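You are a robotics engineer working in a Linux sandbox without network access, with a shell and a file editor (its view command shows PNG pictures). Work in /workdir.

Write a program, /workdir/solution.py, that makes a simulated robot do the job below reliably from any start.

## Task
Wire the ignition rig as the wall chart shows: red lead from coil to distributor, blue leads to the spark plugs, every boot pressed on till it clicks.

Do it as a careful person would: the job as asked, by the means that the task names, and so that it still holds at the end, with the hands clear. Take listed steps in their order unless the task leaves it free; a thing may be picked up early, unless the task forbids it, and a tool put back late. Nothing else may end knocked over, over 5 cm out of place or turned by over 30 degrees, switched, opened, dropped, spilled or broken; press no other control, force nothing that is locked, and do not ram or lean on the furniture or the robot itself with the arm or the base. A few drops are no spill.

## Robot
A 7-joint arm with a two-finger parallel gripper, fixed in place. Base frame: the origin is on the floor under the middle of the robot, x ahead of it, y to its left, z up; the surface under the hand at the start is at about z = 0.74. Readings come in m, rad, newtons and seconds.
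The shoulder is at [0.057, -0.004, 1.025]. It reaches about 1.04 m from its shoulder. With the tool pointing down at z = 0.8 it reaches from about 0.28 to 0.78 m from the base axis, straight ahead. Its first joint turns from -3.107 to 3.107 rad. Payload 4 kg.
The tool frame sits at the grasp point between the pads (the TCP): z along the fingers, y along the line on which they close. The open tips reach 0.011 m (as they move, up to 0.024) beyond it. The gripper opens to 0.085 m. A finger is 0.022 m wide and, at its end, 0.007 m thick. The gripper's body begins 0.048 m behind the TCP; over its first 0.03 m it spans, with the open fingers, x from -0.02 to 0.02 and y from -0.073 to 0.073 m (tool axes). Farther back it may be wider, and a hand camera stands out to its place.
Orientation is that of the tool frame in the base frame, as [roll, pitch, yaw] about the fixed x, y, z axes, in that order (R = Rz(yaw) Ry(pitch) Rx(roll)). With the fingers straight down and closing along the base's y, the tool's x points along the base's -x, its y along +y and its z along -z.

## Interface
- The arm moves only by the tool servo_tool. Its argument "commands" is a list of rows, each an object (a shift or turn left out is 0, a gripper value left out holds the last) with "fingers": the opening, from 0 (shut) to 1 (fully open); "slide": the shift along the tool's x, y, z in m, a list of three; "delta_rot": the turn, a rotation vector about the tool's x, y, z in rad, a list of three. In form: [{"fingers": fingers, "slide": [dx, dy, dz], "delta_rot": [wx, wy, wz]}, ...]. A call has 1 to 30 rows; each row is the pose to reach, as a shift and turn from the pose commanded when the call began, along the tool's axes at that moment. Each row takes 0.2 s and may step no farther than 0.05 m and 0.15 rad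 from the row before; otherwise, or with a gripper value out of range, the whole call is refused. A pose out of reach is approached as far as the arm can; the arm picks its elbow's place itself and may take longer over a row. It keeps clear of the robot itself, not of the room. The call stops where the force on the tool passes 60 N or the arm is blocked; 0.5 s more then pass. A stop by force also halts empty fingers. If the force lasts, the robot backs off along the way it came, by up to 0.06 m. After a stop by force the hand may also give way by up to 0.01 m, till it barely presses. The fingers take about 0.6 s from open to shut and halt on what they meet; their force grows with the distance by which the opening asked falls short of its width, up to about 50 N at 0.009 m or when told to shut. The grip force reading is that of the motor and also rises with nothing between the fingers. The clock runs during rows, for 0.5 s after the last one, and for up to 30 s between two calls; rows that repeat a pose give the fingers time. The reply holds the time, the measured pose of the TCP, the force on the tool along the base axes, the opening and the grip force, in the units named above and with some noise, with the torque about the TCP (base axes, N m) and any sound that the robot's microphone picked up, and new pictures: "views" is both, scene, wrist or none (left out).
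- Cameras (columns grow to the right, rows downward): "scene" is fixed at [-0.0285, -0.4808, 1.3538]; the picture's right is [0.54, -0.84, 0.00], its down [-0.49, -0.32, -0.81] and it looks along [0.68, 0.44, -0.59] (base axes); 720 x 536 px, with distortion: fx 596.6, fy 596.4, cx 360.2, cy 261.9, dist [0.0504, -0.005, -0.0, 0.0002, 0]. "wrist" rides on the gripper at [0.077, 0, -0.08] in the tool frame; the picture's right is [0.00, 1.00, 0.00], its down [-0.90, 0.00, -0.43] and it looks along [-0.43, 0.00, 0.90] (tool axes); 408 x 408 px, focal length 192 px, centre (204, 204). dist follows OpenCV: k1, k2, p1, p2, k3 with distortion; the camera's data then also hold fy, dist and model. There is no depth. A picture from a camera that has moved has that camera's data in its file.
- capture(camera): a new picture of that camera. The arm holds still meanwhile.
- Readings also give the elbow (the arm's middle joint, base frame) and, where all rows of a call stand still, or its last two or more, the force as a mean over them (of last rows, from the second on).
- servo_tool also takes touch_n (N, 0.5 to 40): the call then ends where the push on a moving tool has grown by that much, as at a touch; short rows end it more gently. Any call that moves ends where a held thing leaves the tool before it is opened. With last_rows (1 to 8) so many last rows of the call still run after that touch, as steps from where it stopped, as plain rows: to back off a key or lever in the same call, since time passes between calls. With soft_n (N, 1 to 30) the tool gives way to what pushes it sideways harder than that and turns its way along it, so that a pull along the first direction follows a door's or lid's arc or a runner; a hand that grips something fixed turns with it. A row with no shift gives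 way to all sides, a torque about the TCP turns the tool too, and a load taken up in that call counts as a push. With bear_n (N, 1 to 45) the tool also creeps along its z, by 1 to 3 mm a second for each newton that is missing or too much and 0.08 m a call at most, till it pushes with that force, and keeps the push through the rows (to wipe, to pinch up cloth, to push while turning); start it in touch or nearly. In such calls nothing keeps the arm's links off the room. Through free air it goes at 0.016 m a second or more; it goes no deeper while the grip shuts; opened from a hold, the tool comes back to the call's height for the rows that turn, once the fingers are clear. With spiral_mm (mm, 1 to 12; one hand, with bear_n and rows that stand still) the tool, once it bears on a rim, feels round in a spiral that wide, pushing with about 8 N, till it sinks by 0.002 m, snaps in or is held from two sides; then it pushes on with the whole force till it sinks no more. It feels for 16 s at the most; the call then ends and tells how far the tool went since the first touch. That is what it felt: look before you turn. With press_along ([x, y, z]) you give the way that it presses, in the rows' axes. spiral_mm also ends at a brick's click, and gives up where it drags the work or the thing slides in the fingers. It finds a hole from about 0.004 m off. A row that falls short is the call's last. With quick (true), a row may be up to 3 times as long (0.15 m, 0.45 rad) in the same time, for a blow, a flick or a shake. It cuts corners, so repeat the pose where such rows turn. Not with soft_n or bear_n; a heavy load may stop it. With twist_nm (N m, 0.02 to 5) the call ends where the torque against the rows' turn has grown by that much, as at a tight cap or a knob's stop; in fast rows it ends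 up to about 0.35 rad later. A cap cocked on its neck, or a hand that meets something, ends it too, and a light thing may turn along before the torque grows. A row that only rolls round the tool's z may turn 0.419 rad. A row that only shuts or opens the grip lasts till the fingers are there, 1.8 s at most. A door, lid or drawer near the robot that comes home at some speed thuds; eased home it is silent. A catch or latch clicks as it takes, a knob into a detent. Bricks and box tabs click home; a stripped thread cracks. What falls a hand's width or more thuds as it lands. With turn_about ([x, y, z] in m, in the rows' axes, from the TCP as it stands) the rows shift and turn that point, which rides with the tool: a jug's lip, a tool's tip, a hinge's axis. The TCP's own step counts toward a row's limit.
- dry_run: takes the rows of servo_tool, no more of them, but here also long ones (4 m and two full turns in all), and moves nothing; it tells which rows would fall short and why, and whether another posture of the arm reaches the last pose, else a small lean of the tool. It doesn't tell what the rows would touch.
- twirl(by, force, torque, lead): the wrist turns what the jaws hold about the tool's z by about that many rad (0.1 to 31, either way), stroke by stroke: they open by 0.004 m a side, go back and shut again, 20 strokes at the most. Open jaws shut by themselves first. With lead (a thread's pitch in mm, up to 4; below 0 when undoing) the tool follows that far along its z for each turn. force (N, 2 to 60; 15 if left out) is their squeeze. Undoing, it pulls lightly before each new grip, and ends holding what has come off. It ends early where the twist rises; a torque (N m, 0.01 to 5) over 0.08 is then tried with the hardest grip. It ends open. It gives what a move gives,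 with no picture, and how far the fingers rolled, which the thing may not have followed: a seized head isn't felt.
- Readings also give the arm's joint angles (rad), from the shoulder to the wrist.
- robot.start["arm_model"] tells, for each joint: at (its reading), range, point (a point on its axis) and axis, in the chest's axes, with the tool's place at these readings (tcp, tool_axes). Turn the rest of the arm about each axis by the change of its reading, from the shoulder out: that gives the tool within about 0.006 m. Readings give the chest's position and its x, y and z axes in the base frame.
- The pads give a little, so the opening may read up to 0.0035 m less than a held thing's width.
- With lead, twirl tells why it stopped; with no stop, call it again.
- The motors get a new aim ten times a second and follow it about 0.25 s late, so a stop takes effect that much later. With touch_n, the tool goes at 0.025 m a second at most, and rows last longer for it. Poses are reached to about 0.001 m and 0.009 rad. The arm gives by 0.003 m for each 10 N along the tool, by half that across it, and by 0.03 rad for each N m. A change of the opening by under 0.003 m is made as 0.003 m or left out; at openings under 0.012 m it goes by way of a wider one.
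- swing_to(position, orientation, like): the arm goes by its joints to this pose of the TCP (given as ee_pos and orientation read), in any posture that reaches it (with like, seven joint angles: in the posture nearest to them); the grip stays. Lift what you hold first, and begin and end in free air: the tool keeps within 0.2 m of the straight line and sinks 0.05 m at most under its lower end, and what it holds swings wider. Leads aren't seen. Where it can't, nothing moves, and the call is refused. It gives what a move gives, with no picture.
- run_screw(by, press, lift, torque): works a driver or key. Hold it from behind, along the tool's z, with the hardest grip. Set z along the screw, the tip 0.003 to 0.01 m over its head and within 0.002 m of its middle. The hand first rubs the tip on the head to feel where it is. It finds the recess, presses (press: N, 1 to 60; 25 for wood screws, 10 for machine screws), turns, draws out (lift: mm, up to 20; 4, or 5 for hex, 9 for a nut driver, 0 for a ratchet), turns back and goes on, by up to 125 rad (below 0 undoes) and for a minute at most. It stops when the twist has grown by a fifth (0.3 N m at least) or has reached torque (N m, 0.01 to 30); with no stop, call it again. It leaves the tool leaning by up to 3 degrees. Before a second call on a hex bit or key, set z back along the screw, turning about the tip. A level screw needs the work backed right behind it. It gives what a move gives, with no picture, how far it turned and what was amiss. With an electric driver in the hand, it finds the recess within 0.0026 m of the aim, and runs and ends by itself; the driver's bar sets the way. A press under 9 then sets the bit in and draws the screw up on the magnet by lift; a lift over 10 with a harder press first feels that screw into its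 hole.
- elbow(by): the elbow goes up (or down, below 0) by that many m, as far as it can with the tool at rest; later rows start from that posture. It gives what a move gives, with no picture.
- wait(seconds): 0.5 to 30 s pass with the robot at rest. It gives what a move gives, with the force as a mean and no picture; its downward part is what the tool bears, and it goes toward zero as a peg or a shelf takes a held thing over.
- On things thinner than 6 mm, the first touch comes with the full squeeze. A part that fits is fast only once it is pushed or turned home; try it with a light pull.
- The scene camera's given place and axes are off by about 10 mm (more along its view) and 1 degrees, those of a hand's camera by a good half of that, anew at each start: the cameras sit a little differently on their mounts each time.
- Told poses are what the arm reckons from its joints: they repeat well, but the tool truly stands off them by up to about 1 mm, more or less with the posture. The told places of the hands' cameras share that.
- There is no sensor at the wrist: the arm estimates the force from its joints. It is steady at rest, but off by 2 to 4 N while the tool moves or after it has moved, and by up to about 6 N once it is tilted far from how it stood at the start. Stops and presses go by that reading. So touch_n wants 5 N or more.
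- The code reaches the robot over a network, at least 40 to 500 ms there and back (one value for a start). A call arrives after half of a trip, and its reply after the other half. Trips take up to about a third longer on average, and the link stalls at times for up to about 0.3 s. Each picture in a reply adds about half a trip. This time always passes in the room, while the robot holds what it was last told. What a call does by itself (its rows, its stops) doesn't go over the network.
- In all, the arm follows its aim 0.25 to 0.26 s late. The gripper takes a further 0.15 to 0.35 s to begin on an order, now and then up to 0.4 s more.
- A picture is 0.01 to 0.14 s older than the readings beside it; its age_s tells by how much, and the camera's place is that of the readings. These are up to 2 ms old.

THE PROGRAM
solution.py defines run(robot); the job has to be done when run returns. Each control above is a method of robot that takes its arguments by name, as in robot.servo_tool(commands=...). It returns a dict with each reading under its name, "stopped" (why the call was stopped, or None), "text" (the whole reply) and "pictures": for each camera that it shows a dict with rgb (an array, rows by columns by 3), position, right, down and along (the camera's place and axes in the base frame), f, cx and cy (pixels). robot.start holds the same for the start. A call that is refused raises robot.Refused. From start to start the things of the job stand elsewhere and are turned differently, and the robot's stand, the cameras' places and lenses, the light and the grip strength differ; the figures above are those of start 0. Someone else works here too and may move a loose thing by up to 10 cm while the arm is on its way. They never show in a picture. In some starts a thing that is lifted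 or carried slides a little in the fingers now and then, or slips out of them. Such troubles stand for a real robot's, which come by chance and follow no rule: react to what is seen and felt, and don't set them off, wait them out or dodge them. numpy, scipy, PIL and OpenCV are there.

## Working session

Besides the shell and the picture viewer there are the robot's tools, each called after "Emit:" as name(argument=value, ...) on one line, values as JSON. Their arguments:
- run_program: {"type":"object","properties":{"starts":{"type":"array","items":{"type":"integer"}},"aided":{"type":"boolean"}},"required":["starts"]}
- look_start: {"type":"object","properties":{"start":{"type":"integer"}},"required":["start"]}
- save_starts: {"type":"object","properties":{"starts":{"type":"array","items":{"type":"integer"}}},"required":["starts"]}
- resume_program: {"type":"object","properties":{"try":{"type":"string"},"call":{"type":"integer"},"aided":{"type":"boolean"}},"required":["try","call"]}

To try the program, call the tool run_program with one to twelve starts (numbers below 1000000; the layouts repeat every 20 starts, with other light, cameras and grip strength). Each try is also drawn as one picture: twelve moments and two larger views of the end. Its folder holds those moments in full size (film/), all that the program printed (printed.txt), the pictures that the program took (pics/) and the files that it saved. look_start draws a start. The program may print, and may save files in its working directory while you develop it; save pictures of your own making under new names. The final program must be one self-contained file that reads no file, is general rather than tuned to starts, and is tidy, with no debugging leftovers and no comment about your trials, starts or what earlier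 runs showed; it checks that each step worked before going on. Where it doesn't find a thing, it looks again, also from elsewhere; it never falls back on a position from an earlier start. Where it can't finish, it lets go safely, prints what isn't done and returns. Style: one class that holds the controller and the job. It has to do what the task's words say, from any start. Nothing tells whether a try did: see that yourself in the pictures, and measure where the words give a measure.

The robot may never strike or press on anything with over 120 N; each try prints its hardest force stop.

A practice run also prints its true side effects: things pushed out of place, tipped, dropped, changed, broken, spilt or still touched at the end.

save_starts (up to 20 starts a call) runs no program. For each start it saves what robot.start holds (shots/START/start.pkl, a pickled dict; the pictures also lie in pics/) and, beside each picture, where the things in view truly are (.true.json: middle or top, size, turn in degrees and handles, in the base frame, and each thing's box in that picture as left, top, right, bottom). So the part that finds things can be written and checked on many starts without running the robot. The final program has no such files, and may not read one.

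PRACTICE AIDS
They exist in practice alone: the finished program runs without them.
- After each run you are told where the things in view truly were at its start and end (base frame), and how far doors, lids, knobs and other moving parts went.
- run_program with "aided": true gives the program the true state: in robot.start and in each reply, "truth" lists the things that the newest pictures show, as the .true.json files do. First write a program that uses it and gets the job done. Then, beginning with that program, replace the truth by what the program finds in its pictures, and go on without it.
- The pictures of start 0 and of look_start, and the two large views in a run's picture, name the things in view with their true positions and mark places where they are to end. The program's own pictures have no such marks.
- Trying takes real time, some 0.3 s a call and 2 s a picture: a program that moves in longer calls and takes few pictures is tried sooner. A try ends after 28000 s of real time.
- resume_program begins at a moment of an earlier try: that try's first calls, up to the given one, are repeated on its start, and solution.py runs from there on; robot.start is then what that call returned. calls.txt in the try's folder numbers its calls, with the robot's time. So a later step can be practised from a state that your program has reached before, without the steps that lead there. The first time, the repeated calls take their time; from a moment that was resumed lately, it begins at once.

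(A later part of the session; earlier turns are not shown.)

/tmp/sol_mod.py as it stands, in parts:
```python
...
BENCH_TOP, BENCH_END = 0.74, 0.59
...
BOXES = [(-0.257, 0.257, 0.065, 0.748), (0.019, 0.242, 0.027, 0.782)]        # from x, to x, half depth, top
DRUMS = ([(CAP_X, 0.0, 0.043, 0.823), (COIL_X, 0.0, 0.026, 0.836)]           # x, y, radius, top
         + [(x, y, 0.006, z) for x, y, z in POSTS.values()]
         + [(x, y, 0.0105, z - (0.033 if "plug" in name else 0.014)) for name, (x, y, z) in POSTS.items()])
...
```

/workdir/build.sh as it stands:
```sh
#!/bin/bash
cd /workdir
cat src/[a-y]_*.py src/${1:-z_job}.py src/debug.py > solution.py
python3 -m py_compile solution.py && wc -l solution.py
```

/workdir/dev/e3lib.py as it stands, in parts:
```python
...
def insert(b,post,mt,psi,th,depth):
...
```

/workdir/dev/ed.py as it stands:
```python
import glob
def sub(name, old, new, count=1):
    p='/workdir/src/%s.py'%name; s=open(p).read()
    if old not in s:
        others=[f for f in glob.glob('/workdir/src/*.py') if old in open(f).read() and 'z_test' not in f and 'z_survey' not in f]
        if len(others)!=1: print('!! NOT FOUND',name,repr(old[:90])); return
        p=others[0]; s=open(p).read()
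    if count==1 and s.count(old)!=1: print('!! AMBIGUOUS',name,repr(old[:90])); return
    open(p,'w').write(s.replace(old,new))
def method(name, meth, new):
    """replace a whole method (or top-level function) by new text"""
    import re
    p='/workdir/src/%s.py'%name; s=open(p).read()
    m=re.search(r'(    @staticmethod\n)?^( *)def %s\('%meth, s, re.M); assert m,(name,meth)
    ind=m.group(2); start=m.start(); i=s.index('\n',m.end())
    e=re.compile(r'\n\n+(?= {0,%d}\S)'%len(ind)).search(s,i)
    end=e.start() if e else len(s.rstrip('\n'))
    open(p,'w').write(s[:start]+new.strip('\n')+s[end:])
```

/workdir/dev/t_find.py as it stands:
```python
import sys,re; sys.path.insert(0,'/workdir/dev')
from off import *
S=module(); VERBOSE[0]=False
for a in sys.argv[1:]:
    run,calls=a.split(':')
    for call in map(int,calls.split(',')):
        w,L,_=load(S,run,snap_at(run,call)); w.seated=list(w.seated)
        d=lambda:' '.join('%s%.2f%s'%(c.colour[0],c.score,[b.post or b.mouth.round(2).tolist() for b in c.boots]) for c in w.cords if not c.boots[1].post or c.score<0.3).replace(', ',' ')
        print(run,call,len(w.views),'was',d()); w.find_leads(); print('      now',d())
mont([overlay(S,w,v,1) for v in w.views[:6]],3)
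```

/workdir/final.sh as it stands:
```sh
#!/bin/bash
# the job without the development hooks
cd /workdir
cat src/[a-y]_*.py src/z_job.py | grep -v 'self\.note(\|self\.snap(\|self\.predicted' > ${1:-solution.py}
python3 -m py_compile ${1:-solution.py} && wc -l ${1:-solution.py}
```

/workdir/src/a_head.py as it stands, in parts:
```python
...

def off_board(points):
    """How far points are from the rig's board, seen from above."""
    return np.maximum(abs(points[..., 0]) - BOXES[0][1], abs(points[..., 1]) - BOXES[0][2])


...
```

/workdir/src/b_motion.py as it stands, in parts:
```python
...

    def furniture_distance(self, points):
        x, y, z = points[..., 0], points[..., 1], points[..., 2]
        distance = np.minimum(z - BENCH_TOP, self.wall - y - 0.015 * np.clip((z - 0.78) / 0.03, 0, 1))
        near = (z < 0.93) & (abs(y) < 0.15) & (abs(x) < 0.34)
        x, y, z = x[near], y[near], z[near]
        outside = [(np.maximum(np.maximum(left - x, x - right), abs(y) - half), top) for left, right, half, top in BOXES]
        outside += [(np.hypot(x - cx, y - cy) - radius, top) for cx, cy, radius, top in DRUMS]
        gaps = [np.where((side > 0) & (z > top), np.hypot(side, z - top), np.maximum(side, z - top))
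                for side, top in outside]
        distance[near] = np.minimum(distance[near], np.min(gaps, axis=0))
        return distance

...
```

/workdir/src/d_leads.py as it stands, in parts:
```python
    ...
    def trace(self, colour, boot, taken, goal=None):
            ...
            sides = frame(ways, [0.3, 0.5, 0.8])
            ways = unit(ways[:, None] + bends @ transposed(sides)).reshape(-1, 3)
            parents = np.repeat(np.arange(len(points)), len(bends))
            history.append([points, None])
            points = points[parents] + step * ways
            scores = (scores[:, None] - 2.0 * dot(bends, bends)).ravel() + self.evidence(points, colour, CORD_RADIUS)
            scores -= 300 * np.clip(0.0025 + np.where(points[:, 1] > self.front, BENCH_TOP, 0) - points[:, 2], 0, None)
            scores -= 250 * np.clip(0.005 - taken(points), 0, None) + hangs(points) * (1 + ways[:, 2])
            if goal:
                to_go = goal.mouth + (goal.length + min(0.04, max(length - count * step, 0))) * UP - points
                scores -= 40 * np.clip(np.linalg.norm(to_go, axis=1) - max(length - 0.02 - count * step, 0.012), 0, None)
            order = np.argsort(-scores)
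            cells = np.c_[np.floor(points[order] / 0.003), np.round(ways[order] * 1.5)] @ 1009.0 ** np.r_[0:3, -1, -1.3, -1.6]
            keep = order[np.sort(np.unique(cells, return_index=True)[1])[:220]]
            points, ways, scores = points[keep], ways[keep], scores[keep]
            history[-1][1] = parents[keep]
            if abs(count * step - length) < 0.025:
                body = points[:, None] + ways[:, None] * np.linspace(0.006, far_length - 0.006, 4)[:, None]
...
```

View /tmp/m.png

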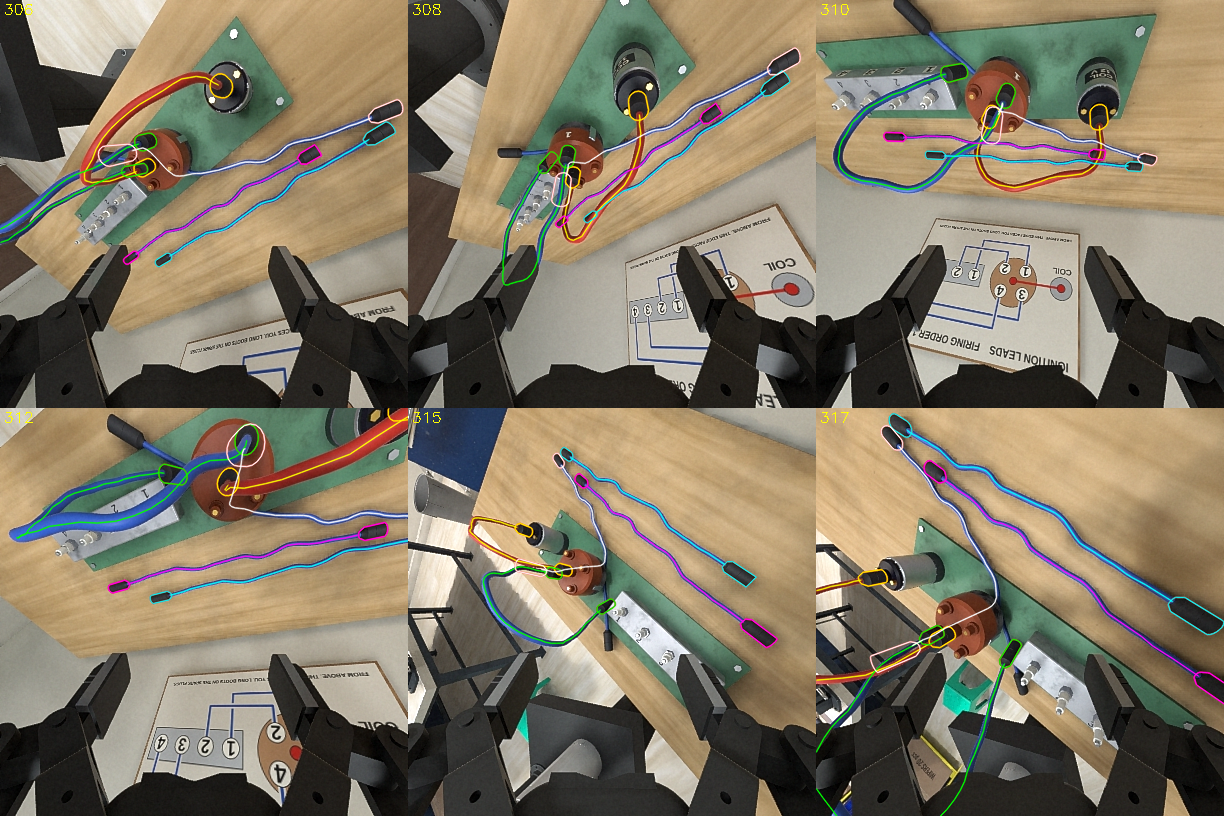

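```bash
cd /workdir && python3 - <<'EOF'
import sys; sys.path.insert(0,'dev')
from ed import sub, method
method('b_motion','furniture_distance','''
    def furniture_distance(self, points):
        y, z = points[..., 1], points[..., 2]
        to_wall = self.wall - y - 0.015 * np.clip((z - 0.78) / 0.03, 0, 1)
        return np.minimum(np.minimum(z - BENCH_TOP, to_wall), rig_distance(points))
''')
sub('a_head','''def off_board(points):''','''def rig_distance(points):
    """How far points are from the rig, where that is near; below 0 inside it."""
    x, y, z = points[..., 0], points[..., 1], points[..., 2]
    distance, near = np.ones(z.shape), (z < 0.93) & (abs(y) < 0.15) & (abs(x) < 0.34)
    x, y, z = x[near], y[near], z[near]
    outside = [(np.maximum(np.maximum(left - x, x - right), abs(y) - half), top) for left, right, half, top in BOXES]
    outside += [(np.hypot(x - cx, y - cy) - radius, top) for cx, cy, radius, top in DRUMS]
    distance[near] = np.min([np.where((side > 0) & (z > top), np.hypot(side, z - top), np.maximum(side, z - top))
                             for side, top in outside], axis=0)
    return distance


def off_board(points):''')
sub('d_leads','''            if goal:
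''','''            scores -= 300 * np.clip(-0.002 - rig_distance(points), 0, None)
            if goal:
''')
EOF
./build.sh; python3 dev/t_find.py 023_start71:519 023_start62:282,321,360,400 018_start41:423 018_start42:461| sed 's/b0.7[0-9]\[\[[^]]*\] \[[^]]*\]\]//g'
```

```text
1639 solution.py
023_start71 519 8 was b-0.23['tower 1' 'plug 1'] b0.51['tower 4' [0.05 0.0 0.81]]
      now b-0.23['tower 1' 'plug 1'] b0.50['tower 4' [0.28 0.17 0.75]]
023_start62 282 8 was b0.45['tower 1' [0.27 -0.03 0.93]]   b0.44[[-0.34 0.15 0.75] [-0.1 -0.03 0.86]]
      now b0.45['tower 1' [0.27 -0.03 0.93]]   b0.44[[-0.34 0.15 0.75] [-0.1 -0.03 0.85]]
023_start62 321 8 was b0.59['tower 1' [0.0 -0.02 0.75]]   b0.45[[-0.34 0.15 0.75] [-0.09 -0.02 0.92]]
      now b0.59['tower 1' [0.0 -0.02 0.75]]   b0.42[[-0.34 0.15 0.75] [-0.1 -0.04 0.9]]
023_start62 360 8 was b0.54['tower 1' [0.0 -0.02 0.75]]   b0.46[[-0.34 0.15 0.75] [-0.08 -0.03 0.92]]
      now b0.54['tower 1' [0.0 -0.02 0.75]]   b0.48[[-0.34 0.15 0.75] [-0.08 -0.01 0.93]]
023_start62 400 6 was b0.51['tower 1' [0.15 -0.09 0.75]]   b0.49[[-0.34 0.15 0.75] [0.06 -0.1 0.75]]
      now b0.51['tower 1' [0.15 -0.09 0.75]]   b0.50[[-0.34 0.15 0.75] [0.06 -0.1 0.75]]
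018_start41 423 8 was b0.20['tower 2' [0.13 -0.18 0.56]]  
      now b0.60['tower 2' [0.08 -0.18 0.56]]  
018_start42 461 8 was b0.42['tower 3' [0.11 -0.18 0.65]] 
      now b0.59['tower 3' [0.08 -0.19 0.64]] 
```

```bash
cd /workdir && ./final.sh && wc solution.py && awk 'length>130' solution.py | wc -l && python -m pyflakes solution.py 2>&1 | head; sed -n 1,330p solution.py
```

```text
1572 solution.py
 1572 10754 91297 solution.py
1
python3.13: No module named pyflakes
"""Wire the ignition rig as the wall chart shows.

Work is done in the rig's frame: x runs along the board from the coil to plug 4, y points to the wall,
z is the height over the floor. A boot is given by its mouth and by its axis, which points out of the mouth.
"""
from contextlib import suppress
from functools import reduce
from itertools import product
from types import SimpleNamespace as Record

import cv2
import numpy as np
from scipy.optimize import least_squares, linear_sum_assignment
from scipy.spatial import cKDTree
from scipy.spatial.transform import Rotation

UP = np.array([0.0, 0.0, 1.0])
RING = np.array([(np.cos(angle), np.sin(angle), 0.0) for angle in np.radians(np.arange(0, 360, 20))])

# The bench and the rig that is bolted to it.
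BENCH_TOP, BENCH_END = 0.74, 0.59
CAP_X, COIL_X, TOWER = -0.067, -0.202, 0.0226
POSTS = {                                                   # the tops of the posts, numbered as on the chart
    "coil": (COIL_X, 0.0, 0.8495), "centre tower": (CAP_X, 0.0, 0.8495),
    "tower 1": (CAP_X - TOWER, -TOWER, 0.8413), "tower 2": (CAP_X + TOWER, -TOWER, 0.8413),
    "tower 3": (CAP_X - TOWER, TOWER, 0.8413), "tower 4": (CAP_X + TOWER, TOWER, 0.8413),
    "plug 1": (0.048, 0.0, 0.8225), "plug 2": (0.103, 0.0, 0.8225),
    "plug 3": (0.158, 0.0, 0.8225), "plug 4": (0.213, 0.0, 0.8225),
}
POSTS = {name: np.array(top) for name, top in POSTS.items()}
BOLTS = np.array([(x, y, 0.7515) for x in (-0.243, 0.243) for y in (-0.052, 0.052)])
MARKS = np.vstack([BOLTS, [top for name, top in POSTS.items() if "plug" not in name]])
BOXES = [(-0.257, 0.257, 0.065, 0.748), (0.019, 0.242, 0.027, 0.782)]        # from x, to x, half depth, top
DRUMS = ([(CAP_X, 0.0, 0.043, 0.823), (COIL_X, 0.0, 0.026, 0.836)]           # x, y, radius, top
         + [(x, y, 0.006, z) for x, y, z in POSTS.values()]
         + [(x, y, 0.0105, z - (0.033 if "plug" in name else 0.014)) for name, (x, y, z) in POSTS.items()])

# The leads, in the order of work. Each goes on the first post named, then on the second.
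WIRING = [("red", "coil", "centre tower"), ("blue", "tower 1", "plug 1"), ("blue", "tower 2", "plug 2"),
          ("blue", "tower 3", "plug 3"), ("blue", "tower 4", "plug 4")]
PARTNER = {a: b for _, *posts in WIRING for a, b in (posts, posts[::-1])}
CORD_LENGTH = {"red": 0.287, "blue": 0.431}
CORD_RADIUS, BOOT_RADIUS = 0.0035, 0.0095
SHORT, LONG = 0.028, 0.046
WOOD = np.array([1.0, 0.82, 0.59])                          # the bench's colour in white light

# The hand.
FULL_GAP, GRIP_GAP, PINCH_GAP, RELEASE_GAP = 0.085, 0.0178, 0.0058, 0.029
OPENINGS = [(0.036, 0.0), (0.028, 0.3)]                     # openings to take a boot with, and their risk
SKEWS = [(0.0, 0.024), (0.45, 0.03), (0.8, 0.046), (1.05, 0.07)]       # angles to pinch a cord at, and their openings
STAND_OFF = 0.05                                            # from this far the hand goes straight to a boot
PADS, HAND = 18, 43                                         # so many spheres make up the pads, and the whole hand
CAMERA = np.array([0.077, 0.0, -0.08])
CAMERA_AXES = np.array([[0.0, 1.0, 0.0], [-0.9027, 0.0, -0.4303], [-0.4303, 0.0, 0.9027]])
CLEAR_ROWS = 232                                            # picture rows that the fingers leave free
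BARE_TOOL = Record(offset=np.zeros(3), axes=np.eye(3))
REST = np.array([0.0, 0.2, 0.0, 1.6, 0.0, 0.5, 0.0])        # a plain posture, with the hand high over the rig


class Trouble(Exception):
    """A step that did not work out."""


def unit(v):
    v = np.asarray(v, float)
    return v / np.maximum(np.linalg.norm(v, axis=-1, keepdims=True), 1e-12)


def dot(a, b):
    return (a * b).sum(-1)


def wrap(angle):
    return (angle + np.pi) % (2 * np.pi) - np.pi


def heading(angle):
    return np.stack([np.cos(angle), np.sin(angle), np.zeros_like(angle)], -1)


def turn(vector):
    """Rotation matrices of rotation vectors."""
    vector = np.asarray(vector, float)
    return Rotation.from_rotvec(vector.reshape(-1, 3)).as_matrix().reshape(vector.shape + (3,))


def turn_vector(matrix):
    return Rotation.from_matrix(matrix.reshape(-1, 3, 3)).as_rotvec().reshape(matrix.shape[:-1])


def transposed(matrix):
    return np.swapaxes(matrix, -1, -2)


def apply(matrix, vector):
    return (matrix @ np.asarray(vector)[..., None])[..., 0]


def frame(z, x):
    """Axes with this z, and with their x as near to the given one as can be."""
    z, x = np.broadcast_arrays(unit(z), x)
    x = unit(x - z * dot(x, z)[..., None])
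    return np.stack([x, np.cross(z, x), z], -1)


def shortest_turn(a, b):
    """The rotation vector that takes direction a to direction b."""
    axis = np.cross(a, b)
    return unit(axis) * np.arctan2(np.linalg.norm(axis, axis=-1), dot(a, b))[..., None]


def to_state(position, axes):
    """A tool pose as six numbers that interpolate well: place, lean from straight down, twist."""
    lean = shortest_turn(-UP, axes[..., 2])
    side = apply(turn(-lean), axes[..., 0])
    return np.concatenate([position, lean[..., :2], azimuth(side)[..., None]], -1)


def from_state(state):
    lean = np.concatenate([state[..., 3:5], np.zeros_like(state[..., :1])], -1)
    return state[..., :3], turn(lean) @ frame(-UP, heading(state[..., 5]))


def grid(*axes):
    return np.stack(np.meshgrid(*axes, indexing="ij"), -1).reshape(-1, len(axes))


def resample(points, spacing):
    run = np.r_[0, np.cumsum(np.linalg.norm(np.diff(points, axis=0), axis=1))]
    at = np.linspace(0, run[-1], max(2, int(round(run[-1] / spacing)) + 1))
    return np.stack([np.interp(at, run, column) for column in points.T], -1)


def sample(image, pixels):
    """Values of an image at pixel positions of any shape."""
    flat = np.asarray(pixels, np.float32).reshape(-1, 2)
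    count = len(flat)
    flat = np.concatenate([flat, np.zeros((1024 - count % 1024, 2), np.float32)]).reshape(-1, 1024, 2)
    values = cv2.remap(image, flat, None, cv2.INTER_LINEAR, borderMode=cv2.BORDER_CONSTANT)
    return values.reshape(-1, *image.shape[2:])[:count].reshape(pixels.shape[:-1] + image.shape[2:])


def project(view, points):
    """Pixels and depths of points in a view."""
    local = (points - view.position) @ view.axes.T
    depth = local[..., 2]
    pixels = local[..., :2] / np.maximum(depth, 1e-3)[..., None] * view.f + view.centre
    return np.where(depth[..., None] > 0.01, np.clip(pixels, -999, 9999), -999), depth


def hand_spheres(gap):
    """The hand as spheres in the tool's frame: x, y, z, radius. The pads come first."""
    tip, inner = finger_reach(gap), gap / 2
    finger = [(x, inner + 0.0035, tip - back, 0.0035) for x in (-0.008, 0.0, 0.008) for back in (0.003, 0.011, 0.02)]
    finger += [(x, inner + 0.0065, tip - 0.032, 0.0065) for x in (-0.006, 0.006)]
    finger += [(x, inner + 0.012, tip - 0.049, 0.011) for x in (-0.008, 0.008)]
    finger += [(0.0, 0.6 * inner + 0.028, -0.048, 0.016), (0.0, 0.3 * inner + 0.044, -0.072, 0.016)]
    both = [(x, side * y, z, radius) for x, y, z, radius in finger for side in (-1, 1)]
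    body = [(0, 0, -0.068, 0.024), (0, -0.025, -0.088, 0.028), (0, 0.025, -0.088, 0.028), (0, 0, -0.118, 0.042),
            (-0.045, 0, -0.118, 0.025), (0.083, 0, -0.093, 0.024), (0.055, 0, -0.11, 0.014),
            (0.055, -0.025, -0.158, 0.026), (0.055, 0.025, -0.158, 0.026)]
    return np.array(both + body + [(0, 0, -back, 0.048) for back in (0.16, 0.21, 0.26, 0.31)])


def holds(length):
    """Ways to hold a boot, as tool poses in a frame at its mouth: z along its axis, x towards the hand.

    A length of 0 stands for a point of a cord.
    """
    depths = (0.005, 0.0075, 0.011) if length else (0.002, 0.005, 0.011)
    slant, side, depth = grid(np.radians([28, 34, 42, 50, 60, 70, 80, 90]), (1, -1), depths).T
    usable = (slant > 0.85) | (side > 0) & (slant > 0.7 * (length == 0))
    slant, side, depth = slant[usable], side[usable], depth[usable]
    sine, cosine, zero = np.sin(slant), np.cos(slant), np.zeros_like(slant)
    axes = frame(np.c_[-sine, zero, cosine], side[:, None] * np.c_[cosine, zero, sine])
    behind = 0.022 * sine + (0.012 if length == LONG else 0.001) if length else 0.011 * sine ** 4
    offsets = np.c_[-depth, zero, -behind] - apply(axes, np.c_[-0.011 * side, zero, zero + finger_reach(GRIP_GAP)])
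    costs = 130 * (0.011 - depth) + (0.4 * abs(slant - 0.65) if length else cosine) + 0.2 * (side < 0)
    return Record(offset=offsets, axes=axes, cost=costs, depth=depth)


def held_pose(hold, mouth, axes):
    """The tool's pose for a boot's pose."""
    return mouth + apply(axes, hold.offset), axes @ hold.axes


def arch(start, start_way, end, end_way, length):
    """The rough shape of a stiff cord that leaves its two ends in these directions."""
    t = np.linspace(0, 1, 40)[:, None]
    handles = np.linspace(0.02, 0.7 * length, 20)[:, None, None]
    curves = ((1 - t) ** 3 * start + 3 * (1 - t) ** 2 * t * (start + handles * start_way)
              + 3 * (1 - t) * t ** 2 * (end + handles * end_way) + t ** 3 * end)
    return curves[abs(np.linalg.norm(np.diff(curves, axis=1), axis=2).sum(1) - length).argmin()]


def rig_distance(points):
    """How far points are from the rig, where that is near; below 0 inside it."""
    x, y, z = points[..., 0], points[..., 1], points[..., 2]
    distance, near = np.ones(z.shape), (z < 0.93) & (abs(y) < 0.15) & (abs(x) < 0.34)
    x, y, z = x[near], y[near], z[near]
    outside = [(np.maximum(np.maximum(left - x, x - right), abs(y) - half), top) for left, right, half, top in BOXES]
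    outside += [(np.hypot(x - cx, y - cy) - radius, top) for cx, cy, radius, top in DRUMS]
    distance[near] = np.min([np.where((side > 0) & (z > top), np.hypot(side, z - top), np.maximum(side, z - top))
                             for side, top in outside], axis=0)
    return distance


def off_board(points):
    """How far points are from the rig's board, seen from above."""
    return np.maximum(abs(points[..., 0]) - BOXES[0][1], abs(points[..., 1]) - BOXES[0][2])


def hangs(points):
    """Whether points are lower than anything that lies on the bench."""
    return points[..., 2] < BENCH_TOP - 0.015


def other_boot(cord, boot):
    return cord.boots[cord.boots[0] is boot]


def lag(gap):
    """How much deeper the hand has to go for widely opened fingertips to stand where closed ones will."""
    return finger_reach(0.03) - finger_reach(gap) if gap > 0.04 else 0.0


def azimuth(v):
    return np.arctan2(v[..., 1], v[..., 0])


def finger_reach(gap):
    """How far the fingertips stand beyond the tool's centre point."""
    return np.interp(gap, (0.0, 0.02, 0.04, 0.06, 0.085), (0.0243, 0.0236, 0.0216, 0.018, 0.011))


class IgnitionWirer:
    def __init__(self, robot):
        self.robot = robot
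        self.random = np.random.default_rng(0)
        self.mount = np.zeros(6)                            # the hand camera's shift and turn on its mount
        self.front, self.wall = -0.12, 0.30                 # cautious limits until the bench has been measured
        self.bench_measured = False
        self.views = []
        self.cords, self.boots = [], []
        self.guesses = []                                   # where a cord that has not been seen yet may be
        self.seated = []                                    # the posts that have their boot
        self.grip = None
        self.clicked = self.popped = False                  # whether a boot has been heard to go on, or to come off
        self.tried = []                                     # the places where the hand has gone for a lead
        self.detours = 0                                    # leads moved aside since the last boot went on
        self.reply = robot.start
        self.gap = self.reply["finger_gap"]
        self.set_frame(np.zeros(4))

    # ------------------------------------------------------------------ the arm

    def set_frame(self, place):
        """Work from now on in the frame of a rig at this x, y, height offset and yaw."""
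        self.place = np.array(place, float)
        self.origin, self.rig_axes = self.place[:3], turn(self.place[3] * UP)
        start, model = self.robot.start, self.robot.start["arm_model"]
        chest = np.array(start["chest axes"]) @ self.rig_axes
        offset = (start["chest position"] - self.origin) @ self.rig_axes
        self.joint_zero, self.joint_range = np.array(model["at"]), np.array(model["range"])
        self.joint_points = np.array(model["point"]) @ chest + offset
        self.joint_axes = unit(np.array(model["axis"]) @ chest)
        tool_axes = np.array(model["tool_axes"]) @ chest
        self.tool_zero = (np.array(model["tcp"]) @ chest + offset, frame(tool_axes[2], tool_axes[0]))
        self.shoulder = self.joint_points[1]
        self.read(self.reply)
        self.take_stock()

    def read(self, reply):
        self.reply = reply
        self.position = (np.array(reply["ee_pos"]) - self.origin) @ self.rig_axes
        self.axes = self.rig_axes.T @ Rotation.from_euler("xyz", reply["orientation"]).as_matrix()
        self.force = np.array(reply.get("mean force", reply["contact_force"])) @ self.rig_axes
        self.joints = np.array(reply["joint angles"])
        self.clicked |= "snap" in str(reply.get("heard"))
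        self.popped |= "pop" in str(reply.get("heard"))

    def forward(self, joints):
        """The tool's poses, the joints' points and the joints' axes for many sets of joint angles."""
        axes, shift = np.eye(3)[None], np.zeros((len(joints), 3))
        points, directions = [], []
        for point, axis, angle in zip(self.joint_points, self.joint_axes, (joints - self.joint_zero).T):
            points.append(axes @ point + shift)
            axes = axes @ turn(angle[:, None] * axis)
            directions.append(axes @ axis)
            shift = points[-1] - axes @ point
        return axes @ self.tool_zero[0] + shift, axes @ self.tool_zero[1], np.stack(points, 1), np.stack(directions, 1)

    def track(self, joints, position, axes, rounds=3):
        """Step the joints to the poses by the least motion, as the arm does. Gives joints, miss and elbow."""
        low, high = self.joint_range[:, 0] + 0.04, self.joint_range[:, 1] - 0.04
        low[3] = max(low[3], 0.25)
        for _ in range(rounds):
            at, turned, points, directions = self.forward(joints)
            miss = np.c_[position - at, 0.3 * turn_vector(axes @ transposed(turned))]
            jacobian = transposed(np.concatenate([np.cross(directions, at[:, None] - points), 0.3 * directions], -1))
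            for _ in range(2):
                gram = jacobian @ transposed(jacobian) + 2e-4 * np.eye(6)
                step = (transposed(jacobian) @ np.linalg.solve(gram, miss[..., None]))[..., 0]
                jacobian = jacobian * ~(((joints + step < low) & (step < 0)) | ((joints + step > high) & (step > 0)))[:, None]
            step *= np.minimum(1, 0.35 / np.maximum(abs(step).max(1, keepdims=True), 1e-9))
            joints = np.clip(joints + step, low, high)
        return joints, np.linalg.norm(miss, axis=1), points[:, 3]

    def posture(self, position, axes):
        """The arm at these poses with its elbow up: its strain (over 0 is too much), roll, elbow and forward lean."""
        upper = np.linalg.norm(self.joint_points[3] - self.shoulder)
        fore = np.linalg.norm(self.joint_points[5] - self.joint_points[3])
        along = axes[..., 2]
        wrist = position - np.linalg.norm(self.tool_zero[0] - self.joint_points[5]) * along
        span = np.linalg.norm(wrist - self.shoulder, axis=-1)
        line = frame(wrist - self.shoulder, UP)
        out = np.clip((span ** 2 + upper ** 2 - fore ** 2) / (2 * span), -upper, upper)
        elbow = self.shoulder + out[..., None] * line[..., 2] + np.sqrt(upper ** 2 - out ** 2)[..., None] * line[..., 0]
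        forearm = unit(wrist - elbow)
        bend = shortest_turn(forearm, along)
        top = apply(turn(bend), np.cross(line[..., 1], forearm))
        roll = np.arctan2(dot(axes[..., 1], top), dot(axes[..., 0], top))
        flat = np.linalg.norm((position - self.shoulder)[..., :2], axis=-1)
        strain = np.max([(span - (upper + fore - 0.017)) * 10, (0.29 - span) * 10, (0.24 - flat) * 10,
                         np.linalg.norm(bend, axis=-1) - 1.88, abs(roll) - 2.75], axis=0)
        lean = dot(unit(elbow - self.shoulder), unit(line[..., 2] * [1, 1, 0]))
        return Record(strain=strain, roll=roll, elbow=elbow, lean=lean)

    def backward(self, elbow):
        """How far the elbow gets behind the robot on its left, where the robot's own body is in the way."""
```

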